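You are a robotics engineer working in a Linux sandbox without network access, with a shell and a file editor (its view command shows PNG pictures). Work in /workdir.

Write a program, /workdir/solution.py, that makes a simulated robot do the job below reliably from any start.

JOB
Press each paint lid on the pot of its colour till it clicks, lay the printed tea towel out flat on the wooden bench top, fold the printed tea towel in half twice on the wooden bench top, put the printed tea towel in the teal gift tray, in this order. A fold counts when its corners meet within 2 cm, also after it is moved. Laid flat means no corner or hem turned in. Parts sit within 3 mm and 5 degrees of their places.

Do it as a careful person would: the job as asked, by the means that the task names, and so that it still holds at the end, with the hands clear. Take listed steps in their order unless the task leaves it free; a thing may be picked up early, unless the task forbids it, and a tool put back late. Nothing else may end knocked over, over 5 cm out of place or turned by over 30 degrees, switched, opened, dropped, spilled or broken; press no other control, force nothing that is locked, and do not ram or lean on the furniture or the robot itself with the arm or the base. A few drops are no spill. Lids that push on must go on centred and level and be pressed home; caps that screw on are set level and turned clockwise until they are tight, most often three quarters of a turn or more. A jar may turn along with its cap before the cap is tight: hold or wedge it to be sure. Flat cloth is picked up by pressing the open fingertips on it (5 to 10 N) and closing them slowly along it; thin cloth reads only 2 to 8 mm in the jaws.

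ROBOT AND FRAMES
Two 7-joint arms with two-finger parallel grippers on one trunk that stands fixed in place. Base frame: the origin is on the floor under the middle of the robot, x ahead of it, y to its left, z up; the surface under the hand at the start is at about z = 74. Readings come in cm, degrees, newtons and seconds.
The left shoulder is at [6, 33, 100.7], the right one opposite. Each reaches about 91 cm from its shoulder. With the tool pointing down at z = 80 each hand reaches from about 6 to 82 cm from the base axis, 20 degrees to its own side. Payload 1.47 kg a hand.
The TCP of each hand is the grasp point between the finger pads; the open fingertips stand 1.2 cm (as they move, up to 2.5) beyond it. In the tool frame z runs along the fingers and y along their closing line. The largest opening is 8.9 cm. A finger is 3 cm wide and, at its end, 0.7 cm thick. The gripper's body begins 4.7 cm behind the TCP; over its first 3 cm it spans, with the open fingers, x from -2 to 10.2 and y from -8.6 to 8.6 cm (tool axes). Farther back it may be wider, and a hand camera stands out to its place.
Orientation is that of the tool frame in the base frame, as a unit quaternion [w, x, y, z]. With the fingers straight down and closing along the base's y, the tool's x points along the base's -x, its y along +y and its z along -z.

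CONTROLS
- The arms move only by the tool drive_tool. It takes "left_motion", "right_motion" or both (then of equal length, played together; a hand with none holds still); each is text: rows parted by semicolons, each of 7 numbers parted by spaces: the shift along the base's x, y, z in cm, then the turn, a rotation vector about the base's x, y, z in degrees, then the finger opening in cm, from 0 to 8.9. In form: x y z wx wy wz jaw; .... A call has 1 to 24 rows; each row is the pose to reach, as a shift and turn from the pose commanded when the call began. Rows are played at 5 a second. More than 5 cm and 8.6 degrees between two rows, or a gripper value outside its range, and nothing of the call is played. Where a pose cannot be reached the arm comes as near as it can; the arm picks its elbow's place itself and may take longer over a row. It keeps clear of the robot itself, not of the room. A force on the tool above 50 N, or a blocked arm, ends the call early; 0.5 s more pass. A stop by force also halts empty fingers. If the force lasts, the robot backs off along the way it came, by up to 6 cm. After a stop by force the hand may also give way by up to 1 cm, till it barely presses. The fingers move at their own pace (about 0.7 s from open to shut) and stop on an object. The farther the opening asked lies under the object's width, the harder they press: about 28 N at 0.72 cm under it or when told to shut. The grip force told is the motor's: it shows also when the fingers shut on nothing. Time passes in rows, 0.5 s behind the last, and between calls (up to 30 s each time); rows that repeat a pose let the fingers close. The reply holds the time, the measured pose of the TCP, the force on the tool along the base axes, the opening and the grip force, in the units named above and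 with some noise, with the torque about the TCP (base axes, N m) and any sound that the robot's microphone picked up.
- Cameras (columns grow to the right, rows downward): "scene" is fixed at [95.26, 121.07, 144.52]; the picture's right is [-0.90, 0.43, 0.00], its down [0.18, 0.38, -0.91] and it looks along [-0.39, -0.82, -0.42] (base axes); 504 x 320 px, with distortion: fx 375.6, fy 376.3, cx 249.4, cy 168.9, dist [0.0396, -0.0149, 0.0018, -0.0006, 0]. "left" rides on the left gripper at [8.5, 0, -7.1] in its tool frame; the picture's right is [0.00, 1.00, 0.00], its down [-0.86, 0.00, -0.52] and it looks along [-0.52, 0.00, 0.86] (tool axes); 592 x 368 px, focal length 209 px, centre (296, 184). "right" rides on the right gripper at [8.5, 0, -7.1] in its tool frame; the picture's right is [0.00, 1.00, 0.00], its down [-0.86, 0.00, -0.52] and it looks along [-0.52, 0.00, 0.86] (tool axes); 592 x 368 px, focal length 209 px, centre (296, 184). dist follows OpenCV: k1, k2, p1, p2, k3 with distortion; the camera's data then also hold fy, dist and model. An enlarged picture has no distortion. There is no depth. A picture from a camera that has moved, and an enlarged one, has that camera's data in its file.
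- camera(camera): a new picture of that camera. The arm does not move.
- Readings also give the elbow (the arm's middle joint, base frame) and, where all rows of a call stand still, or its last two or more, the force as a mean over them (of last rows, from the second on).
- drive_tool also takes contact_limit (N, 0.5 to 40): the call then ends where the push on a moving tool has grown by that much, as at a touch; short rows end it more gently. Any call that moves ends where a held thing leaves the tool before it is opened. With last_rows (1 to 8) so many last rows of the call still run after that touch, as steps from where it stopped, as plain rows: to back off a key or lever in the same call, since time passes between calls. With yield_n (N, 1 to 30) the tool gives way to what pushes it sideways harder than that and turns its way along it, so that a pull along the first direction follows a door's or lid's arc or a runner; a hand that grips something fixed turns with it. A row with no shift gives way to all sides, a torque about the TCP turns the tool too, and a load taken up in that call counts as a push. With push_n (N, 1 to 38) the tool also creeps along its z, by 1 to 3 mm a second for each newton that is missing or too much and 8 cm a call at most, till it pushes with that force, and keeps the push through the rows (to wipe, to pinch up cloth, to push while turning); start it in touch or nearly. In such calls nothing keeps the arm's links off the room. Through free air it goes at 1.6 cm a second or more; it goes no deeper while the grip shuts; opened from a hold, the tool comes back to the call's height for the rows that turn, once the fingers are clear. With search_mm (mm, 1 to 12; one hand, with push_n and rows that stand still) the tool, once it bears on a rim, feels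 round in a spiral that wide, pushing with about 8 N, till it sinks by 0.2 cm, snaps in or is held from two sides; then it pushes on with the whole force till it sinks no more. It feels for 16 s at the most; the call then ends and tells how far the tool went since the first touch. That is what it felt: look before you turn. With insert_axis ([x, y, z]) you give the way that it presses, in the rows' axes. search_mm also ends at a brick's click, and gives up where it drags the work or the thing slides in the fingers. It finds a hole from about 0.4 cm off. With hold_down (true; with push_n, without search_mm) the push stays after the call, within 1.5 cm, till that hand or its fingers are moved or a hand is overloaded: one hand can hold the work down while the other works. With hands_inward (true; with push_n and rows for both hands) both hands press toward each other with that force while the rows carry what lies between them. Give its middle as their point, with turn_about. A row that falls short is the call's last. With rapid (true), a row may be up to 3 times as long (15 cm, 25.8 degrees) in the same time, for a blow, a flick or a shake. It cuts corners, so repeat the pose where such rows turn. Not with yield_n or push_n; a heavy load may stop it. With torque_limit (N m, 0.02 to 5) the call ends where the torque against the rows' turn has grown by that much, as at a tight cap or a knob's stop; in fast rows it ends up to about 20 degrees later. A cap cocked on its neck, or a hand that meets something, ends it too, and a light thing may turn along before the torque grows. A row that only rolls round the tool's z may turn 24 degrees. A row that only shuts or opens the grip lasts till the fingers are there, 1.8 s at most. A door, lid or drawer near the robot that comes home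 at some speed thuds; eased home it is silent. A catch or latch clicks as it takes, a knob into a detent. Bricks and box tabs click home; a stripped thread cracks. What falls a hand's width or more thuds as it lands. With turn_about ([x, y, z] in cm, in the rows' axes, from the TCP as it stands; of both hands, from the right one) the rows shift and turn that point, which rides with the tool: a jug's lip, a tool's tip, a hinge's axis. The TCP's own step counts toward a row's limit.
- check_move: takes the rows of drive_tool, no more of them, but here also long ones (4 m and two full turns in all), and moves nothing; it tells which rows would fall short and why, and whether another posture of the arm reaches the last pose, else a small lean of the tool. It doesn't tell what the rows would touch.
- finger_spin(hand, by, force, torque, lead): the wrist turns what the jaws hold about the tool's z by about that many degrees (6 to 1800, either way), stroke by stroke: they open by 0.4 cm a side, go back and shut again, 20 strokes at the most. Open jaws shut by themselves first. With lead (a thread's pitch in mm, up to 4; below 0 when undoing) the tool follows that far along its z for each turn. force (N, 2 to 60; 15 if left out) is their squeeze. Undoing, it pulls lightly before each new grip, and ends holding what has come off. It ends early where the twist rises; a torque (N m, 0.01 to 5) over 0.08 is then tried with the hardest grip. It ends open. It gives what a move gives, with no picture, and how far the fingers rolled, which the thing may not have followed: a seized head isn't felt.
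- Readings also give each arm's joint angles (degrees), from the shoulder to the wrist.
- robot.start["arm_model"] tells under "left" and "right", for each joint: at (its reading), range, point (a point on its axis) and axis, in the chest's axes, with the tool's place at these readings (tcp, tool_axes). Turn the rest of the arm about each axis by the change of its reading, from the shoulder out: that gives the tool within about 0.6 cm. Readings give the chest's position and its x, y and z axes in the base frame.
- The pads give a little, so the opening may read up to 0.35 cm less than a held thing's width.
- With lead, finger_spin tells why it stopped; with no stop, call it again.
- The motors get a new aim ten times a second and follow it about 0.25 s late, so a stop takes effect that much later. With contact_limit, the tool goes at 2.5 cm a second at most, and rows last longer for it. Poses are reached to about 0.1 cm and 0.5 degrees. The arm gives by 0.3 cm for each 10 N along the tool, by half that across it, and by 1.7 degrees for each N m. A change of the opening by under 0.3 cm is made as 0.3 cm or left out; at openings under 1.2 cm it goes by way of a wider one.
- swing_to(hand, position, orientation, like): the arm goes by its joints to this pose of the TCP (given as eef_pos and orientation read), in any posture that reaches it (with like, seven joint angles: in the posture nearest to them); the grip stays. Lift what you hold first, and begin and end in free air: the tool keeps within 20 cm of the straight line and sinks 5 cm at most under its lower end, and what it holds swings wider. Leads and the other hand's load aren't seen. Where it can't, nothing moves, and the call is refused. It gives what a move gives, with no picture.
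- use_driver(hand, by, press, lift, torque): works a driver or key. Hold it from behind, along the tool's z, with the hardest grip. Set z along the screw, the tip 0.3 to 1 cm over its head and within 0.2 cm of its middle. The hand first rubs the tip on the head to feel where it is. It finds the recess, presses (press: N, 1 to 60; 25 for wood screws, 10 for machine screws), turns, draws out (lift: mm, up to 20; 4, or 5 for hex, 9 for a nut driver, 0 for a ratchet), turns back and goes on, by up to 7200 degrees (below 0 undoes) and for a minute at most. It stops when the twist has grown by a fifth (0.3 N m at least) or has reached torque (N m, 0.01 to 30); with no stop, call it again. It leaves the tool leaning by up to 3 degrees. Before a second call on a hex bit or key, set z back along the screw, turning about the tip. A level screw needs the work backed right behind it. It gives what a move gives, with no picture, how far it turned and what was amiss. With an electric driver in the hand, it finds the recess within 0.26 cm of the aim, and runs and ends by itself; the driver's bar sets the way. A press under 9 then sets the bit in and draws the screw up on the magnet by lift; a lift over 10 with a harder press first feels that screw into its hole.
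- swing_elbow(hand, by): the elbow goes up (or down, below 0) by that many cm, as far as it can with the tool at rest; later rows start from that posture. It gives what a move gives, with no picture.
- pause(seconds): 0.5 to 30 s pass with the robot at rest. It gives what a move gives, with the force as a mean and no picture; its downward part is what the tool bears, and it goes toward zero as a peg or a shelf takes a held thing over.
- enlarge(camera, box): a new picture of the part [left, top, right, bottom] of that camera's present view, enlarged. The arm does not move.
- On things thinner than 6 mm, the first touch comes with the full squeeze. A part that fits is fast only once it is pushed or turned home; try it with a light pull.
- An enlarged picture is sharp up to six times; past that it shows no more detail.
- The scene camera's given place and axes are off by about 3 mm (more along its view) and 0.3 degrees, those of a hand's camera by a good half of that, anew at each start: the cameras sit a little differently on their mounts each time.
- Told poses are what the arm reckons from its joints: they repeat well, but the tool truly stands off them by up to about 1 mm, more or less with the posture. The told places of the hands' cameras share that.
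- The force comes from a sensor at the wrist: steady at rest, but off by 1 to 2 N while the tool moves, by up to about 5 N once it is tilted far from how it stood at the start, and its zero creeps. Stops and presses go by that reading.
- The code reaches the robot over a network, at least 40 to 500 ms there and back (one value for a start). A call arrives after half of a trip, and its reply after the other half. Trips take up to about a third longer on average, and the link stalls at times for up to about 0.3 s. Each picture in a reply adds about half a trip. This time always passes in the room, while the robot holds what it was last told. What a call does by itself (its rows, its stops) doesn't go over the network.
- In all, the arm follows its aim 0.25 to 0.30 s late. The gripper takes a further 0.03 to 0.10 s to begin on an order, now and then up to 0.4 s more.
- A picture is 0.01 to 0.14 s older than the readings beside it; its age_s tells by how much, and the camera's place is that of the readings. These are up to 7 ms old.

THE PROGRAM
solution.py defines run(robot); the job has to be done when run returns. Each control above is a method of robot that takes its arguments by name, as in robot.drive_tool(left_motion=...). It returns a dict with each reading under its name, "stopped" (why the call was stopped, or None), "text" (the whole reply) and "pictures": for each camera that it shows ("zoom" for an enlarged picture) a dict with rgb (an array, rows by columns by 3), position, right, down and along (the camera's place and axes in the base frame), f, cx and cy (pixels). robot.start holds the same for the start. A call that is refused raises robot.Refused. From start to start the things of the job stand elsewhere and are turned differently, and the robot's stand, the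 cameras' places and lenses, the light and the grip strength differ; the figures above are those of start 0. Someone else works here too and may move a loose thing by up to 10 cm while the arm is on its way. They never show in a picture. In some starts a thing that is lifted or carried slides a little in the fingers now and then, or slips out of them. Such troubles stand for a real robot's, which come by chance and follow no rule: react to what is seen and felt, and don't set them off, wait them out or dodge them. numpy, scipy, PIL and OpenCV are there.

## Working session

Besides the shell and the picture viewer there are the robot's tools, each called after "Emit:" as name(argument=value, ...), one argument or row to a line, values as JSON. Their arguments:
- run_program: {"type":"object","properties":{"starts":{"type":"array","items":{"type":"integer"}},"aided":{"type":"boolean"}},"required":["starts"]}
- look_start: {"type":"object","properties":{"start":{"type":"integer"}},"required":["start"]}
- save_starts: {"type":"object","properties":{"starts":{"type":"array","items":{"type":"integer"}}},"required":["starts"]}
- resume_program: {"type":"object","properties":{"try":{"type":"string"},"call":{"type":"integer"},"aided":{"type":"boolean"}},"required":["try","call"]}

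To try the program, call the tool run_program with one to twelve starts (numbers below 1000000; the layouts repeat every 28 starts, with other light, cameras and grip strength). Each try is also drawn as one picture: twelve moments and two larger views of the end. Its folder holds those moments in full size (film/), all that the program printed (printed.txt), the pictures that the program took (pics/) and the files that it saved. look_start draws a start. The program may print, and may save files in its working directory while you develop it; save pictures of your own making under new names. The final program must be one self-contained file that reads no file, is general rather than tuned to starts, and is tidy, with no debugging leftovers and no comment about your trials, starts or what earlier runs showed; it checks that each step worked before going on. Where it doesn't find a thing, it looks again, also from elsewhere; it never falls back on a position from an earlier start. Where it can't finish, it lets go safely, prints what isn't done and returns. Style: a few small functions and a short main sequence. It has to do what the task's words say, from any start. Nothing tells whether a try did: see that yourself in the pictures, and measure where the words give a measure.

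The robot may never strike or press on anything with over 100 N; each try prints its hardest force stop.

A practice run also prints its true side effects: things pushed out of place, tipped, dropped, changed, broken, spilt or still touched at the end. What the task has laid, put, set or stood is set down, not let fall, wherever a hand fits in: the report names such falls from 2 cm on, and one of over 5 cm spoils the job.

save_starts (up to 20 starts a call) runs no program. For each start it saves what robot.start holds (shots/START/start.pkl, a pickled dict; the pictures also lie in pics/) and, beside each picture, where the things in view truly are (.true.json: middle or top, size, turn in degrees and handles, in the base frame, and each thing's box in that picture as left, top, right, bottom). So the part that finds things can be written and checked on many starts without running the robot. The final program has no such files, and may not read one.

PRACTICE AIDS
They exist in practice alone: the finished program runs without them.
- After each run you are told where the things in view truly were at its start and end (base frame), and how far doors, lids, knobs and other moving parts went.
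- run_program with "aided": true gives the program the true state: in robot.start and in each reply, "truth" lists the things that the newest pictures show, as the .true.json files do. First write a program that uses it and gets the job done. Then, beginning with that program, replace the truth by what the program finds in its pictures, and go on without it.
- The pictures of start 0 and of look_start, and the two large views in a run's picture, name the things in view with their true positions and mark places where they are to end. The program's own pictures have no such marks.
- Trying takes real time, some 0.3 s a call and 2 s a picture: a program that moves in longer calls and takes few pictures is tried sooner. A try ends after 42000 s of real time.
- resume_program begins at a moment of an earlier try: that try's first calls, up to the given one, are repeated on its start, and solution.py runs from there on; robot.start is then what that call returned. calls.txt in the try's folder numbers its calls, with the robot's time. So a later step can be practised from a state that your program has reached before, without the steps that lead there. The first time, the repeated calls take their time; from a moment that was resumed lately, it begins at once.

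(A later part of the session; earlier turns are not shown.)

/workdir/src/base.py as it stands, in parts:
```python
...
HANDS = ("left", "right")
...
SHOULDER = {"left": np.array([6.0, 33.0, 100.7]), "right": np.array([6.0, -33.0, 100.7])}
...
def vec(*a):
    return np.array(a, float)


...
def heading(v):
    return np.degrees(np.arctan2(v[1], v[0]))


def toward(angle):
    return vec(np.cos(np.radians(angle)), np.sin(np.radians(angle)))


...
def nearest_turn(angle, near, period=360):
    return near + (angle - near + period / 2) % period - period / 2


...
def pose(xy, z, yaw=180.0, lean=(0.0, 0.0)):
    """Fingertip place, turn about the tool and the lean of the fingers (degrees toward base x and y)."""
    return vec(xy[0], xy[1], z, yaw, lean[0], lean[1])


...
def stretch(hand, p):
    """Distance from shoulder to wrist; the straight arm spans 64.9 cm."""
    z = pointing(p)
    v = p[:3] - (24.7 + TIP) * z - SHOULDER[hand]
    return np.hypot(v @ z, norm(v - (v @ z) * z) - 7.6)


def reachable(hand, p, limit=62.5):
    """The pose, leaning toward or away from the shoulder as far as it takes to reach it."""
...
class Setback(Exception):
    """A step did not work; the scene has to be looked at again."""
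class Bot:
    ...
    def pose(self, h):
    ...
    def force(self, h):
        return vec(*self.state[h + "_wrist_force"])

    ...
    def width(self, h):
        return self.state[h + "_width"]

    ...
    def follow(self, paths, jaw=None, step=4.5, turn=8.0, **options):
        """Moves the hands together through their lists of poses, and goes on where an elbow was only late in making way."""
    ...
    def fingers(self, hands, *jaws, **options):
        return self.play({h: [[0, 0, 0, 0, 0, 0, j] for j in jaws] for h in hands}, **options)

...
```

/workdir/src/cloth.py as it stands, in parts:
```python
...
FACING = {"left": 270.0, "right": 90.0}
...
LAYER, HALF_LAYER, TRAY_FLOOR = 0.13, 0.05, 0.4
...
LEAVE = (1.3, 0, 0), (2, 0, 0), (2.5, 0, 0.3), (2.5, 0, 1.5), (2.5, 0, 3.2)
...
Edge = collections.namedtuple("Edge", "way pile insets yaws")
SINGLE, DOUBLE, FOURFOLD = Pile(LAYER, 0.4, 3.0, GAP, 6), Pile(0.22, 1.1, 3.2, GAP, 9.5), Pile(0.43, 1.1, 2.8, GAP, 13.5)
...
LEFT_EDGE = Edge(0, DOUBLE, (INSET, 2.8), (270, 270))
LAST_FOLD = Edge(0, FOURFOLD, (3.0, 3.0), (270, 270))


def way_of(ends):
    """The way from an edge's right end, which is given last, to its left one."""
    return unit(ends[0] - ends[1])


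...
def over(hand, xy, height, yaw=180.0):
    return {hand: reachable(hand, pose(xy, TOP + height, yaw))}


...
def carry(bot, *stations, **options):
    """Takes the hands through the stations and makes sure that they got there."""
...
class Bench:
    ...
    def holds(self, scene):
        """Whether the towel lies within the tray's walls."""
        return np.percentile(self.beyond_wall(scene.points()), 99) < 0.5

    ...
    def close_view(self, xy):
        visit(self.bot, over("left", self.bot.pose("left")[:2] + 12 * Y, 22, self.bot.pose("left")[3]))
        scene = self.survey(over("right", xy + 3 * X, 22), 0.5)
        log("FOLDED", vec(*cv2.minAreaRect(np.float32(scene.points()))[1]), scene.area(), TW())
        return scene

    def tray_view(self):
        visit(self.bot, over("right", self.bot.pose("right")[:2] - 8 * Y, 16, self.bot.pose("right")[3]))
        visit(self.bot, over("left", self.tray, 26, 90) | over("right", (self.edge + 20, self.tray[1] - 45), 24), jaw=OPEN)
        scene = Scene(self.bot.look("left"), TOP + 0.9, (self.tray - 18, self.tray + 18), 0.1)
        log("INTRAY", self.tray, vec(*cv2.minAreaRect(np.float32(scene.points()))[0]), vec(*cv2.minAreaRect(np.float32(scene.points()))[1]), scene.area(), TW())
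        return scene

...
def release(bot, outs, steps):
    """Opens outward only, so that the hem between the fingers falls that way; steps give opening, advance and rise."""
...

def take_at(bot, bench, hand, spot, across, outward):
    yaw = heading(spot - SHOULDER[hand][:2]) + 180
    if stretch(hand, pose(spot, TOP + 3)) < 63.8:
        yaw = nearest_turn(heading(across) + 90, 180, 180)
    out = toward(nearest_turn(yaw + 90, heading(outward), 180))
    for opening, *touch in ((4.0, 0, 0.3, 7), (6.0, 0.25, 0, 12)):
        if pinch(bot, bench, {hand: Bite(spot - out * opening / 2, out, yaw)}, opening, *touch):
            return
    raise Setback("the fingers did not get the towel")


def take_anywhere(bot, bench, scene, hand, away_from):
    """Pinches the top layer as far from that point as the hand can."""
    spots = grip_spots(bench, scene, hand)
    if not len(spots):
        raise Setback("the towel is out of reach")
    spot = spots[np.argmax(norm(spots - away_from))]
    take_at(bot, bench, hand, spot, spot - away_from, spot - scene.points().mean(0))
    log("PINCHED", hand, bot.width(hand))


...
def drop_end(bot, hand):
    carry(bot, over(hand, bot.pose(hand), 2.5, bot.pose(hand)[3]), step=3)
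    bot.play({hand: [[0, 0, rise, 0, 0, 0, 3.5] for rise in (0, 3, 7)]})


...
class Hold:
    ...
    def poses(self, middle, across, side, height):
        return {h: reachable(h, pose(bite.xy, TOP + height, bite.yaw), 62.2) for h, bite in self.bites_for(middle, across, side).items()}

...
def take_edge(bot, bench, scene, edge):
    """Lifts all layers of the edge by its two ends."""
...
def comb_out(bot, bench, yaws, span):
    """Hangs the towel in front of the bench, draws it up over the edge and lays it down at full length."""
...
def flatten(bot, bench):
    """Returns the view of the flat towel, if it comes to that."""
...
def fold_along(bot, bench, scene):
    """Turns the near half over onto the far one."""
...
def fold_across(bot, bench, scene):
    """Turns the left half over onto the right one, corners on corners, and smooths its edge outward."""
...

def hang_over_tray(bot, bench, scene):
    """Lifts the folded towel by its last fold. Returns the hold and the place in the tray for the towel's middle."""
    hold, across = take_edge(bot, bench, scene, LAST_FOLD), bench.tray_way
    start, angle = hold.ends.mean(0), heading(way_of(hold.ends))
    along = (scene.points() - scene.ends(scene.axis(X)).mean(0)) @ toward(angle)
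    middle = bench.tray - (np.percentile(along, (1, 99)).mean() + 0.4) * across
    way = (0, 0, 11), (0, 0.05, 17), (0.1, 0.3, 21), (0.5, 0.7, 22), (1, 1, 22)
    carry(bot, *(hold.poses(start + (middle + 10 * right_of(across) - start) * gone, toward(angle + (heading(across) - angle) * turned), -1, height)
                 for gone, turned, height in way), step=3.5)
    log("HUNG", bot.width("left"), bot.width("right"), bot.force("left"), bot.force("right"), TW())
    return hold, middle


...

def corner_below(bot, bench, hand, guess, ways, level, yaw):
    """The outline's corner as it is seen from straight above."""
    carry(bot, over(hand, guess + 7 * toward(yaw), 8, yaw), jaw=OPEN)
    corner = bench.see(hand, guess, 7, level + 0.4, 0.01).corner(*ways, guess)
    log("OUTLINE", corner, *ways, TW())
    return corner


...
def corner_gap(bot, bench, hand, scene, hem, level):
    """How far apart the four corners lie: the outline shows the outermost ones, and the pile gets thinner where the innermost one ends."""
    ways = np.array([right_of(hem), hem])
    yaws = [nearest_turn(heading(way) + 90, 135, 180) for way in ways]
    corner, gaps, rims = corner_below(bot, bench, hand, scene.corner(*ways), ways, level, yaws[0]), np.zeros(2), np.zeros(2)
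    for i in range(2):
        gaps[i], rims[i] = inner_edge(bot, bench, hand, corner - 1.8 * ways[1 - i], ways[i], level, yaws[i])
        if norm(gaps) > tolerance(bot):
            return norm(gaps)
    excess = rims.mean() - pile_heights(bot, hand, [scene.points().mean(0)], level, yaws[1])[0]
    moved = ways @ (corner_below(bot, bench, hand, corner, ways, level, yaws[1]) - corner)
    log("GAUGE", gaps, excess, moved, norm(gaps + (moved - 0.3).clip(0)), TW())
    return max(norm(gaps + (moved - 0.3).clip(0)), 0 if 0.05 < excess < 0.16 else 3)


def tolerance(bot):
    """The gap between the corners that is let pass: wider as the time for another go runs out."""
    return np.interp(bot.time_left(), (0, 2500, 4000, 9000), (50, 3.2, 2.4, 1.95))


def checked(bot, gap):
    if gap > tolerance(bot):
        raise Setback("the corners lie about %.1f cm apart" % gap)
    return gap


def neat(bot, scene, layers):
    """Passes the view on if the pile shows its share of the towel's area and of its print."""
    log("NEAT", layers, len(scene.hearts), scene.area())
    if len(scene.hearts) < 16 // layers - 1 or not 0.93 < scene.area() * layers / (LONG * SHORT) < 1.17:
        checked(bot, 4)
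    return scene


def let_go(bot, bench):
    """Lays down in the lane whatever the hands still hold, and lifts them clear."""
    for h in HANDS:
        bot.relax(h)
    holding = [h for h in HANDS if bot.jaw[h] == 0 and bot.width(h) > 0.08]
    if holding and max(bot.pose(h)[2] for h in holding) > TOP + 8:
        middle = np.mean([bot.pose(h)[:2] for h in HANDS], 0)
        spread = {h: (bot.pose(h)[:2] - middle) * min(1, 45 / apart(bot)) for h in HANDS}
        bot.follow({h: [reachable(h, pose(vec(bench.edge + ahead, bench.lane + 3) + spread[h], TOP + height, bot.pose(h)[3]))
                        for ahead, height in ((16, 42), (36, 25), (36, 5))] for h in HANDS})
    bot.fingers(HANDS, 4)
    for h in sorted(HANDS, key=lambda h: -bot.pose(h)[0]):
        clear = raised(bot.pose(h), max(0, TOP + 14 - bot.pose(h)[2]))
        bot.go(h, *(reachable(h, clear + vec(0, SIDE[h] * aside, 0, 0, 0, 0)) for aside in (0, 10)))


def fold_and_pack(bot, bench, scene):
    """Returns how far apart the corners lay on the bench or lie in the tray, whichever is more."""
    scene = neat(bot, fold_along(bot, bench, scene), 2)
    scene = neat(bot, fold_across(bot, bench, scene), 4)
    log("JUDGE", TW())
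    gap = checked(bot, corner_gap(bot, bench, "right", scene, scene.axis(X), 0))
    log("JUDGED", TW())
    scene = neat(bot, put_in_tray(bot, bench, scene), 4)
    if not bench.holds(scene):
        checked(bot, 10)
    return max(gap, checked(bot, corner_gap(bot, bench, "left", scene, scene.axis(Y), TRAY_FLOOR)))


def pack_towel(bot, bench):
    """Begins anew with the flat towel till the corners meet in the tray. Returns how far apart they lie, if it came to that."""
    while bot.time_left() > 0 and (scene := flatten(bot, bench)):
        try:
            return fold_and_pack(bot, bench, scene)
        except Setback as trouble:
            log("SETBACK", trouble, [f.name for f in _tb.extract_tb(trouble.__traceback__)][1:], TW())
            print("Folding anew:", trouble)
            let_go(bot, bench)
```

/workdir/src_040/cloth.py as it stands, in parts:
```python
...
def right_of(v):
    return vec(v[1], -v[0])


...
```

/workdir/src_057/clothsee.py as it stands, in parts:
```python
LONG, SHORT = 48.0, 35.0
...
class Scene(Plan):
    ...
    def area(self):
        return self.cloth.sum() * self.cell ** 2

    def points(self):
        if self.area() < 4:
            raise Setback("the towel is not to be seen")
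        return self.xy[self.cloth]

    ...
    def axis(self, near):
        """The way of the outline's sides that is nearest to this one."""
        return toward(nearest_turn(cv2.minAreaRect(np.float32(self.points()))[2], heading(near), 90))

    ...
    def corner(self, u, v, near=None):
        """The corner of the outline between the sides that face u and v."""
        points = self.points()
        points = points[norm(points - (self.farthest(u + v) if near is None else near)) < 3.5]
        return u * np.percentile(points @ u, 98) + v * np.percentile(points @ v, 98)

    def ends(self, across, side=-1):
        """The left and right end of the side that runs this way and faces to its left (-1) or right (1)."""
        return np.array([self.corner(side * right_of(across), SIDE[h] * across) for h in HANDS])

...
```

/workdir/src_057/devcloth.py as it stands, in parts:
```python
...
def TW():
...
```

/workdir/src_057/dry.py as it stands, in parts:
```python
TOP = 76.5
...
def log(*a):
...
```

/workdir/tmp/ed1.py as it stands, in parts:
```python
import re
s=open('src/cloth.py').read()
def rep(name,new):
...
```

```bash
cd /workdir; python - <<'E'
p='src/cloth.py'; s=open(p).read()
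def rep(old,new):
    global s
    assert s.count(old)==1,(s.count(old),old)
    s=s.replace(old,new)
rep('''LAST_FOLD = Edge(0, FOURFOLD, (3.0, 3.0), (270, 270))
''','''LAST_FOLD = Edge(0, FOURFOLD, (3.0, 3.0), (270, 270))
FOLD_IN_TRAY = LAST_FOLD._replace(way=90)
''')
rep('''def take_at(bot, bench, hand, spot, across, outward):
    yaw = heading(spot - SHOULDER[hand][:2]) + 180
    if stretch(hand, pose(spot, TOP + 3)) < 63.8:
        yaw = nearest_turn(heading(across) + 90, 180, 180)
    out = toward''','''def take_top_layer(bot, bench, hand, spot, yaw, outward):
    out = toward''')
rep('''    take_at(bot, bench, hand, spot, spot - away_from, spot - scene.points().mean(0))
''','''    yaw = heading(spot - SHOULDER[hand][:2]) + 180
    if stretch(hand, pose(spot, TOP + 3)) < 63.8:
        yaw = nearest_turn(heading(spot - away_from) + 90, 180, 180)
    take_top_layer(bot, bench, hand, spot, yaw, spot - scene.points().mean(0))
''')
a=s.index('def hang_over_tray'); b=s.index('def corner_below')
s=s[:a]+'''def move_pile(bot, hold, middle, across):
    """Lays the folded towel down round this middle, with some slack: that evens out what its layers slid in the fingers."""
    start, angle, far = hold.ends.mean(0), heading(way_of(hold.ends)), right_of(across)
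    way = (0, 0, 11), (0, 0.05, 17), (0.1, 0.3, 21), (0.5, 0.7, 22), (1, 1, 22)
    carry(bot, *(hold.poses(start + (middle + 6.9 * far - start) * gone, toward(angle + (heading(across) - angle) * turned), -1, height)
                 for gone, turned, height in way), step=3.5)
    log("HUNG", bot.width("left"), bot.width("right"), bot.force("left"), bot.force("right"), TW())
    descent = (6.9, 16.6), (2.4, 13.7), (-7.6, 1.1)
    carry(bot, *(hold.poses(middle + ahead * far, across, -1, height) for ahead, height in descent), step=1.5)
    log("LANDED", middle, far, TW())
    release(bot, dict.fromkeys(HANDS, -far), LEAVE)
    carry(bot, *(hold.poses(middle - 7.6 * far, across, -1, height) for height in (5, 10)))


def put_in_tray(bot, bench, scene):
    hold = take_edge(bot, bench, scene, LAST_FOLD)
    along = (scene.points() - scene.ends(scene.axis(X)).mean(0)) @ way_of(hold.ends)
    move_pile(bot, hold, bench.tray - (np.percentile(along, (1, 99)).mean() + 0.4) * bench.tray_way, bench.tray_way)
    return bench.tray_view()


def take_back(bot, bench, scene):
    middle = vec(max(bench.edge + 20, 45), min(-5, bench.tray[1] - 30))
    move_pile(bot, take_edge(bot, bench, scene, FOLD_IN_TRAY), middle, X)
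    return bench.close_view(middle)


def unfold(bot, bench, scene):
    """Turns the top corner aside and combs the towel out by the next two, which are the ends of a short edge."""
    hem = scene.axis(X)
    inward, yaws = -right_of(hem), {h: FACING[h] + heading(hem) for h in HANDS}
    spot = scene.corner(-inward, hem) - 6 * hem + 3.5 * inward
    log("UNFOLD", spot, TW())
    take_top_layer(bot, bench, "right", spot, yaws["right"], hem)
    carry(bot, *(over("right", spot + part * (10.5 * inward - 9 * hem), height, yaws["right"]) for part, height in ((0.5, 6), (1, 4))), step=3)
    log("PEEL 4", bot.width("right"), TW())
    drop_end(bot, "right")
    carry(bot, over("right", spot - 22 * inward, 14, yaws["right"]))
    take_top_layer(bot, bench, "left", spot, yaws["left"], hem)
    carry(bot, *(over("left", spot + gone * inward, height, yaw) for gone, height, yaw in ((3, 7, 260), (13, 11, 220), (22, 8, 180))), step=3)
    log("PEEL 3", bot.width("left"), TW())
    take_top_layer(bot, bench, "right", spot, yaws["right"], hem)
    log("PEEL 2", bot.width("right"), TW())
    comb_out(bot, bench, dict.fromkeys(HANDS, 90), SHORT - 8)


'''+s[b:]
rep('''[scene.points().mean(0)], level''','''[scene.points().mean(0) + 3 * ways[0]], level''')
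rep('''0 if 0.05 < excess < 0.16 else 3)''','''0 if 0.04 < excess < 0.17 else 3)''')
a=s.index('def checked'); b=s.index('def neat')
s=s[:a]+s[b:]
rep('''    if len(scene.hearts) < 16 // layers - 1 or not 0.93 < scene.area() * layers / (LONG * SHORT) < 1.17:
        checked(bot, 4)
    return scene''','''    if tolerance(bot) < 4 and (len(scene.hearts) < 16 // layers - 1 or not 0.9 < scene.area() * layers / (LONG * SHORT) < 1.17):
        raise Setback("the pile is untidy")
    return scene''')
a=s.index('def fold_and_pack')
s=s[:a]+'''def fold_and_pack(bot, bench, scene):
    """Returns how far apart the corners lay on the bench or lie in the tray, whichever is more; if that is too far, unfolds the towel instead."""
    scene = neat(bot, fold_along(bot, bench, scene), 2)
    scene = neat(bot, fold_across(bot, bench, scene), 4)
    log("JUDGE", TW())
    gap = corner_gap(bot, bench, "right", scene, scene.axis(X), 0)
    if gap < tolerance(bot):
        log("JUDGED", TW())
        scene = neat(bot, put_in_tray(bot, bench, scene), 4)
        gap = max(gap, corner_gap(bot, bench, "left", scene, scene.axis(Y), TRAY_FLOOR) if bench.holds(scene) else 10)
        if gap < tolerance(bot):
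            return gap
        scene = take_back(bot, bench, scene)
    print("Folding anew: the corners lay about %.1f cm apart" % gap)
    unfold(bot, bench, scene)


def pack_towel(bot, bench):
    """Begins anew with the flat towel till the corners meet in the tray. Returns how far apart they lie, if it came to that."""
    gap = None
    while gap is None and (scene := flatten(bot, bench)):
        try:
            gap = fold_and_pack(bot, bench, scene)
        except Setback as trouble:
            log("SETBACK", trouble, [f.name for f in _tb.extract_tb(trouble.__traceback__)][1:], TW())
            print("Folding anew:", trouble)
            let_go(bot, bench)
    return gap
'''
rep('''                        for ahead, height in ((16, 42), (36, 25), (36, 5))] for h in HANDS})
''','''                        for ahead, height in ((16, 42), (36, 25), (36, 6))] for h in HANDS})
        bot.follow({h: [reachable(h, pose(bot.pose(h), TOP + 5.5, bot.pose(h)[3]))] for h in HANDS})
''')
open(p,'w').write(s)
E
grep -n "take_at\|checked\|hang_over" src/cloth.py src/lids.py src/dry*.py; cat src/dry.py; sed -n '/^def flatten/,/^def turn_over/p' src/cloth.py
```

```text
src/dry2.py:114:    hold, middle = hang_over_tray(bot, bench, scene)


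TOP = 76.5
W = {}
_log = log
_init = Plan.__init__
Bot.width = lambda self, h: 0.5 if W.get("m") == 9 else 0.2
Bot.wrench = lambda self, h: vec(0, 0, 11 if self.pose(h)[2] < TOP + 1.2 else 0, 0, 0, 0)
zoom = lambda *a: None


def fake_look(self, cam, box=None):
    if cam == "scene":
        return None
    p = self.pose(cam); R = rotation(p)
    return dict(position=tcp(p) + R.apply([8.5, 0, -7.1]), right=R.apply([0, 1, 0]), down=R.apply([-.856, 0, -.517]), along=R.apply([-.517, 0, .856]), f=209, cx=296, cy=184, rgb=np.zeros((240, 592, 3), np.uint8))


Bot.look = fake_look


def paint(self, pic, z, low, high, cell):
    _init(self, pic, z, low, high, cell)
    xy = self.xy; rgb = self.rgb
    rgb[:] = 60
    rgb[xy[..., 0] > W["xn"]] = (140, 110, 88)
    rgb[(abs(xy - W["tray"]) < TRAY_SIZE / 2).all(-1)] = (20, 130, 140)
    o, u, v, a, b = W["towel"]
    q = (xy - o) @ np.array([u, v]).T
    m = (q > 0).all(-1) & (q < (a, b)).all(-1)
    rgb[m] = 235
    rgb[m & (norm((q - STARS[0] + (5.33, 3.5)) % (10.67, 7) - (5.33, 3.5)) < 1.2)] = (50, 80, 190)
    rgb[m & (norm((q - HEARTS[0] + (5.33, 3.5)) % (10.67, 7) - (5.33, 3.5)) < 1.2) & (q[..., 1] > 3) & (q[..., 1] < 32)] = (200, 50, 50)
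    rgb[~self.seen] = 0


Plan.__init__ = paint


def log(*a):
    _log(*a)
    b = W.get("bench"); k = str(a[0])
    if k.startswith("#") and b:
        _log("    elbows", b.bot.state["left_elbow"], b.bot.state["right_elbow"], b.bot.state["left_joint angles"], b.bot.state["right_joint angles"])
    if k == "PRESS":
        W["n"] += 1
        if W["n"] == 1:
            W["towel"] = vec(b.edge + 24, b.lane + 2), toward(25), toward(115), 33, 14
        if W["n"] == 2:
            W["towel"] = vec(b.edge + 16, b.lane - 5), toward(-20), toward(70), 33, 14
        if W["n"] == 3:
            s = 1 if START % 2 else -1
            W["towel"] = vec(b.edge + 7, min(b.lane + 10, 0) - 4), toward(-20 - 36 * s), toward(-20 + 54 * s), 30, 20
        if W["n"] == 4:
            W["towel"] = vec(b.edge + 12, b.lane + 1), toward(-54), toward(36), 30, 30
        if W["n"] == 5:
            W["towel"] = vec(max(b.edge + 4, 27), b.lane - 17.5), X, Y, 40, 35
            if START > 0 and START % 2:
                W["towel"] = vec(b.edge + 18, b.lane + 18), -Y, X, 42, 35
        if W["n"] == 6:
            W["towel"] = vec(max(b.edge + 3, 26), b.lane - 17.5), X, Y, 49, 35.4
    if k == "ENDS" and W["n"] >= 6 and a[1] < 4:
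        W["m"] = W.get("m", 0) + 1
        x = max(b.edge + 28, 55) - 24.3
        if W["m"] == 1:
            W["towel"] = vec(x, b.lane - 17.5), X, Y, 24.3, 35
        if W["m"] == 2:
            W["towel"] = W["towel"][:4] + (28,)
        if W["m"] == 3:
            W["towel"] = W["towel"][0] + (0, 8), X, Y, 24.3, 10
    if k == "ENDS" and a[1] == 4:
        W["m"] = 9
    if k == "SHUT" and W.get("m") == 9:
        W["towel"] = W["towel"][0] + (0, 8), X, Y, 24.3, 10
    if k == "HUNG":
        W["towel"] = b.tray - (9.6, 13.15), X, Y, 17.5, 24.3
    if k == "HELD" and W.get("m") == 2:
        W["towel"] = vec(W["towel"][0][0], max(W["towel"][0][1], min(-12, b.tray[1] - 38))), X, Y, 24.3, 17.5


def run(robot):
    try:
        bot = Bot(Spy(robot))
        W.update(xn=TRUTH["wooden bench top"]["top"][0] - 40, tray=vec(*TRUTH["towel tray"]["top"][:2]), n=0)
        W["towel"] = vec(*TRUTH["printed tea towel"]["centre"][:2]) - (10, 7), X, Y, 20, 14
        W["bench"] = bench = Bench(bot)
        log("BENCH", bench.edge, bench.lane, bench.tray, bench.tray_way)
        bot.go("right", pose((38, -46), 114, 340), pose((58, bench.lane - 36), 85, 180))
        log("GAP", pack_towel(bot, bench))
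        let_go(bot, bench); bench.overview()
        log("DONE")
    except Exception:
        log(_tb.format_exc())

wood_colour = lambda pic: (np.log(145 / 93), np.log(93))
Scene.lies_flat = lambda self: self.area() > 1600

white_balance = lambda pic: np.ones(3)
tolerance = lambda bot: 50
def flatten(bot, bench):
    """Returns the view of the flat towel, if it comes to that."""
    passes = 0
    for turn in range(25):
        scene = bench.overview()
        edge = passes < 3 and loose_edge(bench, scene)
        log("VIEW_flat", turn, scene.lies_flat(), edge and edge.way, scene.cloth.sum() * 0.04 / 1680, TW(), [(np.round(c.xy, 1).tolist(), round(c.flaw, 2)) for c in scene.corners(1)])
        if passes and scene.lies_flat() and Hold(NEAR_EDGE, scene.ends(scene.axis(Y))).possible(bench):
            return scene
        LATE(bot)
        if bot.time_left() < 0:
            break
        passes = passes + 1 if edge else 0
        try:
            spread(bot, bench, scene, edge)
        except Setback as trouble:
            log("SETBACK", trouble, [f.name for f in _tb.extract_tb(trouble.__traceback__)][1:])
            let_go(bot, bench)
            passes *= 3


def turn_over(bot, bench, scene, edge, low, high, arc):
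```

```bash
cd /workdir && ls && ls src tools && wc -l src/*.py && cat tools/mk.sh
```

```text
pics
runs
shots
solution.py
src
src_012
src_013
src_019
src_021
src_022
src_025
src_027
src_028
src_029
src_030
src_034
src_037
src_038
src_039
src_040
src_041
src_042
src_045
src_047
src_053
src_056
src_057
start0
tmp
tools
src:
base.py
cloth.py
clothsee.py
dev.py
devcloth.py
dry.py
dry2.py
e1.py
e10.py
e11.py
e12.py
e13.py
e14.py
e15.py
e16.py
e17.py
e18.py
e19.py
e2.py
e20.py
e21.py
e22.py
e23.py
e24.py
e25.py
e26.py
e27.py
e28.py
e29.py
e3.py
e30.py
e31.py
e32.py
e33.py
e4.py
e5.py
e6.py
e7.py
e8.py
e9.py
geom.py
lids.py
lidsee.py
main.py

tools:
c1.py
common.py
cs.py
err.py
f1.py
f2.py
f3.py
fake.py
final.py
fs.py
g1.py
g3.py
ik.py
im.py
lg.sh
lidsum.py
mk.sh
mont.py
mv.py
ov2.py
peer.py
pk.py
pl.py
pv.py
seq.py
seq.sh
stage.py
summ.py
tl.py
zm.py
zz.py
   220 src/base.py
   719 src/cloth.py
   130 src/clothsee.py
    73 src/dev.py
    44 src/devcloth.py
    99 src/dry.py
   164 src/dry2.py
    17 src/e1.py
    57 src/e10.py
   115 src/e11.py
   114 src/e12.py
   119 src/e13.py
   152 src/e14.py
   121 src/e15.py
    10 src/e16.py
    19 src/e17.py
    35 src/e18.py
     9 src/e19.py
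    18 src/e2.py
   114 src/e20.py
    12 src/e21.py
    48 src/e22.py
    66 src/e23.py
    77 src/e24.py
    65 src/e25.py
    62 src/e26.py
    95 src/e27.py
   129 src/e28.py
     9 src/e29.py
   132 src/e3.py
    26 src/e30.py
    23 src/e31.py
    45 src/e32.py
    84 src/e33.py
   167 src/e4.py
   107 src/e5.py
    22 src/e6.py
    26 src/e7.py
   289 src/e8.py
    96 src/e9.py
    66 src/geom.py
   234 src/lids.py
    92 src/lidsee.py
    25 src/main.py
  4346 total
#!/bin/sh
cd /workdir/src && cat base.py geom.py dev.py lidsee.py lids.py clothsee.py devcloth.py cloth.py $1.py > ../solution.py
```

Emit:
save_starts(
  starts=[669],
)

```text
shots/669: start.pkl, pics/000_scene.true.json, pics/000_right.true.json, pics/000_left.true.json
```

```bash
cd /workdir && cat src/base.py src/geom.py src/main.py
```

```text
import collections
import contextlib
import itertools
import time

import cv2
import numpy as np
from scipy import ndimage as ndi
from scipy.spatial.transform import Rotation as Rot

HANDS = ("left", "right")
SIDE = {"left": 1.0, "right": -1.0}
SHOULDER = {"left": np.array([6.0, 33.0, 100.7]), "right": np.array([6.0, -33.0, 100.7])}
OPEN = 8.9
TOP = 74.0
TIP = 2.45
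STRAIGHT = 23.0
PATIENCE_S = 38000
DOWN = Rot.from_matrix(np.diag([-1.0, 1.0, -1.0]))


def vec(*a):
    return np.array(a, float)


def norm(v):
    return np.linalg.norm(v, axis=-1)


def unit(v):
    return v / max(norm(v), 1e-9)


def heading(v):
    return np.degrees(np.arctan2(v[1], v[0]))


def toward(angle):
    return vec(np.cos(np.radians(angle)), np.sin(np.radians(angle)))


def right_of(v):
    return vec(v[1], -v[0])


def nearest_turn(angle, near, period=360):
    return near + (angle - near + period / 2) % period - period / 2


def tip_length(jaw):
    """How far the fingertips stand beyond the TCP at this opening."""
    return np.sqrt(5.5 ** 2 - (jaw / 2 - 0.9) ** 2) - 3.0


def pose(xy, z, yaw=180.0, lean=(0.0, 0.0)):
    """Fingertip place, turn about the tool and the lean of the fingers (degrees toward base x and y)."""
    return vec(xy[0], xy[1], z, yaw, lean[0], lean[1])


def rotation(p):
    return Rot.from_rotvec([p[5], -p[4], 0], degrees=True) * Rot.from_euler("z", p[3], degrees=True) * DOWN


def pointing(p):
    tilt = np.radians(norm(p[4:]))
    return vec(*(unit(p[4:]) * np.sin(tilt)), -np.cos(tilt))


def advance(p, distance):
    return p + vec(*(distance * pointing(p)), 0, 0, 0)


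def tcp(p):
    return advance(p, -TIP)[:3]


def stretch(hand, p):
    """Distance from shoulder to wrist; the straight arm spans 64.9 cm."""
    z = pointing(p)
    v = p[:3] - (24.7 + TIP) * z - SHOULDER[hand]
    return np.hypot(v @ z, norm(v - (v @ z) * z) - 7.6)


def reachable(hand, p, limit=62.5):
    """The pose, leaning toward or away from the shoulder as far as it takes to reach it."""
    p = p.copy()
    out = p[:2] - SHOULDER[hand][:2]
    p[4:] -= unit(out) * max(0, 19 - norm(out) - 0.5 * (p[2] - TOP)) / 0.3
    for _ in range(40):
        if stretch(hand, p) > limit:
            p[4:] += 2 * unit(out)
    return p


def motion(a, b):
    """Shift of the TCP and rotation vector that lead from one pose to another."""
    return vec(*(tcp(b) - tcp(a)), *(rotation(b) * rotation(a).inv()).as_rotvec(degrees=True))


def subdivided(paths, step, turn):
    """The hands' paths in equally many short steps."""
    dense = {h: path[:1] for h, path in paths.items()}
    for legs in zip(*(zip(path, path[1:]) for path in paths.values())):
        n = int(max(max(norm(b[:3] - a[:3]) / step, norm(tcp(b) - tcp(a)) / 4.7, norm(b[3:] - a[3:]) / turn) for a, b in legs)) + 1
        while max(norm(motion(p, p + (b - a) / n)[3:]) for a, b in legs for p in (a, b - (b - a) / n)) > turn + 0.4:
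            n += 1
        for h, (a, b) in zip(paths, legs):
            dense[h] += list(np.linspace(a, b, n + 1)[1:])
    return dense


class Setback(Exception):
    """A step did not work; the scene has to be looked at again."""


class Bot:
    def __init__(self, robot):
        self.robot = robot
        self.state = robot.start
        self.lids_clicked = 0
        self.deadline = time.monotonic() + PATIENCE_S
        self.gains = {h: white_balance(robot.start["pictures"][h]) for h in HANDS}
        self.jaw = {h: min(OPEN, robot.start[h + "_width"]) if robot.start[h + "_finger_force"] < 3 else 0.0 for h in HANDS}

    def time_left(self):
        return self.deadline - time.monotonic()

    def pose(self, h):
        w, x, y, z = self.state[h + "_orientation"]
        turn = Rot.from_quat([x, y, z, w])
        z = turn.apply([0, 0, 1])
        lean = unit(z[:2]) * np.degrees(np.arccos(np.clip(-z[2], -1, 1)))
        ahead = (Rot.from_rotvec([lean[1], -lean[0], 0], degrees=True).inv() * turn).apply([-1, 0, 0])
        tip = vec(*self.state[h + "_eef_pos"]) + TIP * z
        wound = 180 + SIDE[h] * self.state[h + "_joint angles"][6] + heading(tip - SHOULDER[h])
        return pose(tip, tip[2], nearest_turn(heading(ahead), wound), lean)

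    def force(self, h):
        return vec(*self.state[h + "_wrist_force"])

    def wrench(self, h):
        return vec(*self.force(h), *self.state[h + "_ft_torque"])

    def width(self, h):
        return self.state[h + "_width"]

    def told(self, *words):
        return any(word in self.state["text"] for word in words)

    def heard(self, *sounds):
        return any(s in line for line in self.state["text"].splitlines() if line.startswith("heard") for s in sounds)

    def play(self, rows, **options):
        text = {h + "_motion": "; ".join(" ".join("%.3f" % v for v in r) for r in rs) for h, rs in rows.items()}
        self.state = self.robot.drive_tool(**text, **options)
        self.jaw.update({h: rs[-1][6] for h, rs in rows.items()})
        self.lids_clicked += self.heard("snap", "click") - self.heard("pop")
        return self.state

    def follow(self, paths, jaw=None, step=4.5, turn=8.0, **options):
        """Moves the hands together through their lists of poses, and goes on where an elbow was only late in making way."""
        ahead = subdivided({h: [self.pose(h), *path] for h, path in paths.items()}, step, turn)
        jaws = self.jaw | (jaw if isinstance(jaw, dict) else {} if jaw is None else dict.fromkeys(paths, jaw))
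        delays = 0
        while len(next(iter(ahead.values()))) > 1:
            if self.play({h: [[*motion(ps[0], p), jaws[h]] for p in ps[1:25]] for h, ps in ahead.items()}, **options)["stopped"]:
                break
            if not self.misses({h: ps[:25][-1] for h, ps in ahead.items()}):
                ahead = {h: ps[24:] for h, ps in ahead.items()}
            elif self.told("would meet", "at its end") and delays < 3:
                for h in ahead if self.told("robot's body", "at its end") else ():
                    self.lift_elbow(h)
                done = np.argmin(sum(norm(np.array(ps[:-1][:24])[:, :3] - self.pose(h)[:3]) for h, ps in ahead.items()))
                ahead = subdivided({h: [self.pose(h), *ps[done + 1:]] for h, ps in ahead.items()}, step, turn)
                delays += 1
            else:
                break
        return self.state

    def misses(self, poses):
        return any(norm(self.pose(h)[:3] - p[:3]) > 2.5 for h, p in poses.items())

    def go(self, h, *poses, **kw):
        return self.follow({h: poses}, **kw)

    def settle(self, h, goal):
        for _ in range(4):
            if norm(self.pose(h)[:2] - goal[:2]) > 0.04:
                self.go(h, goal)

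    def shift(self, h, by, **kw):
        return self.go(h, self.pose(h) + vec(*by, 0, 0, 0), **kw)

    def fingers(self, hands, *jaws, **options):
        return self.play({h: [[0, 0, 0, 0, 0, 0, j] for j in jaws] for h in hands}, **options)

    def relax(self, h):
        """Brings the elbow up; in free air also back, if it has bent through the straight posture or wound round the shoulder."""
        joints = vec(*self.state[h + "_joint angles"])
        like = joints + max(0, STRAIGHT - joints[3]) * vec(0, -1.1, 0, 2, 0, -0.9, 0)
        turn = heading(self.pose(h)[:2] - SHOULDER[h][:2])
        wrist = SIDE[h] * (self.pose(h)[3] - 180 - turn)
        if abs(joints[2]) > 100 or abs(wrist - joints[6]) > 30:
            like[[0, 1, 2, 4, 6]] = -SIDE[h] * turn, like[1] * np.cos(np.radians(joints[2])), 0, 0, wrist
        with contextlib.suppress(self.robot.Refused):
            if any(like != joints) and self.pose(h)[2] > TOP + 7:
                log("RELAX", h, joints)
                self.state = self.robot.swing_to(hand=h, position=self.state[h + "_eef_pos"], orientation=self.state[h + "_orientation"], like=like.tolist())
        self.lift_elbow(h)

    def lift_elbow(self, h):
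        with contextlib.suppress(self.robot.Refused):
            self.state = self.robot.swing_elbow(hand=h, by=15)

    def look(self, cam, box=None):
        if box is None:
            pic = self.robot.camera(camera=cam)["pictures"][cam]
        else:
            pic = self.robot.enlarge(camera=cam, box=list(box))["pictures"]["zoom"]
        return pic | {"rgb": np.uint8(np.minimum(pic["rgb"] * self.gains.get(cam, 1.0), 255))}


def project(pic, points):
    d = np.asarray(points, float) - pic["position"]
    depth = np.maximum(d @ pic["along"], 1e-3)
    return np.stack([pic["cx"] + pic["f"] * (d @ pic["right"]) / depth,
                     pic["cy"] + pic["f"] * (d @ pic["down"]) / depth], -1) - 0.5


def locate(pic, pixels, z):
    """Where the rays of these pixels meet the level plane at height z."""
    px = np.asarray(pixels, float) + 0.5
    ray = (pic["along"] + (px[..., :1] - pic["cx"]) / pic["f"] * pic["right"]
           + (px[..., 1:] - pic["cy"]) / pic["f"] * pic["down"])
    return pic["position"] + ray * (z - pic["position"][2]) / np.minimum(ray[..., 2:], -1e-3)


def sample(image, pixels):
    px = np.float32(pixels)
    return cv2.remap(image, px[..., 0], px[..., 1], cv2.INTER_LINEAR)


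def lab(rgb):
    return cv2.cvtColor(np.float32(rgb) / 255, cv2.COLOR_RGB2Lab)


class Plan:
    """A picture redrawn as seen from above on the level z; rows run along x, columns along y."""

    def __init__(self, pic, z, low, high, cell):
        self.low, self.cell = np.asarray(low, float), cell
        x, y = np.meshgrid(*(np.arange(a, b, cell) for a, b in zip(low, high)), indexing="ij")
        self.xy = np.dstack([x, y])
        px = project(pic, np.dstack([x, y, np.full(x.shape, z)]))
        self.rgb = sample(np.float32(pic["rgb"]), px)
        self.seen = sample(np.ones(pic["rgb"].shape[:2], np.float32), px) > 0.99

    def around(self, image, radius):
        """The image's values at this distance from each cell, in 16 directions."""
        shifts = [toward(a) * radius / self.cell for a in np.arange(16) * 22.5]
        return np.array([cv2.warpAffine(image, np.float32([[1, 0, -v], [0, 1, -u]]), image.shape[1::-1]) for u, v in shifts])

    def peaks(self, score, least, apart):
        """Cells where the score peaks, the best one last."""
        top = (score == ndi.maximum_filter(score, int(2 * apart / self.cell))) & (score > least)
        return sorted(zip(*np.nonzero(top)), key=lambda i: score[i])


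def white_balance(pic):
    """Gains that give the bench top, which fills most of the picture, its usual colour."""
    plan = Plan(pic, TOP, (35, -50), (85, 25), 0.5)
    wood = plan.rgb[plan.seen & (plan.rgb[..., 0] > np.maximum(plan.rgb[..., 1], 70))] + 5
    gains = vec(1.26, 1, 0.84) / np.median(wood / wood[:, 1:2], 0) if len(wood) else np.ones(3)
    return gains / gains.min()


def maximise(score, guess, spread, rounds=12, count=300):
    """Cross-entropy search; score rates a whole array of candidates at once."""
    random = np.random.default_rng(0)
    best, cover = np.asarray(guess, float), np.diag(np.square(spread, dtype=float))
    for _ in range(rounds):
        tries = np.vstack([best, random.multivariate_normal(best, cover, count)])
        elite = tries[np.argsort(-score(tries))[:count // 8]]
        cover = 0.3 * cover + 0.7 * np.cov(elite.T)
        best = elite[0]
    return best


def report(open_pots, gap):
    if open_pots:
        print("Not done: no lid is pressed home on these pots:", ", ".join(sorted(open_pots)))
    if gap is None:
        print("Not done: the towel does not lie folded in the tray.")
    elif gap > FOLD_GAP:
        print("Not done for certain: the towel was put in the tray, but its corners gauge %.1f cm apart." % gap)
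    else:
        print("The towel lies folded in the tray; its corners gauge %.1f cm apart." % gap)


def run(robot):
    bot, bench, open_pots, gap = Bot(robot), None, set(COLOURS), None
    try:
        bench = Bench(bot)
        open_pots = shut_pots(bot, bench)
        gap = None if open_pots else pack_towel(bot, bench)
    except (Setback, robot.Refused) as trouble:
        print("Stopped:", trouble)
    with contextlib.suppress(robot.Refused):
        if bench:
            let_go(bot, bench)
    report(open_pots, gap)
```

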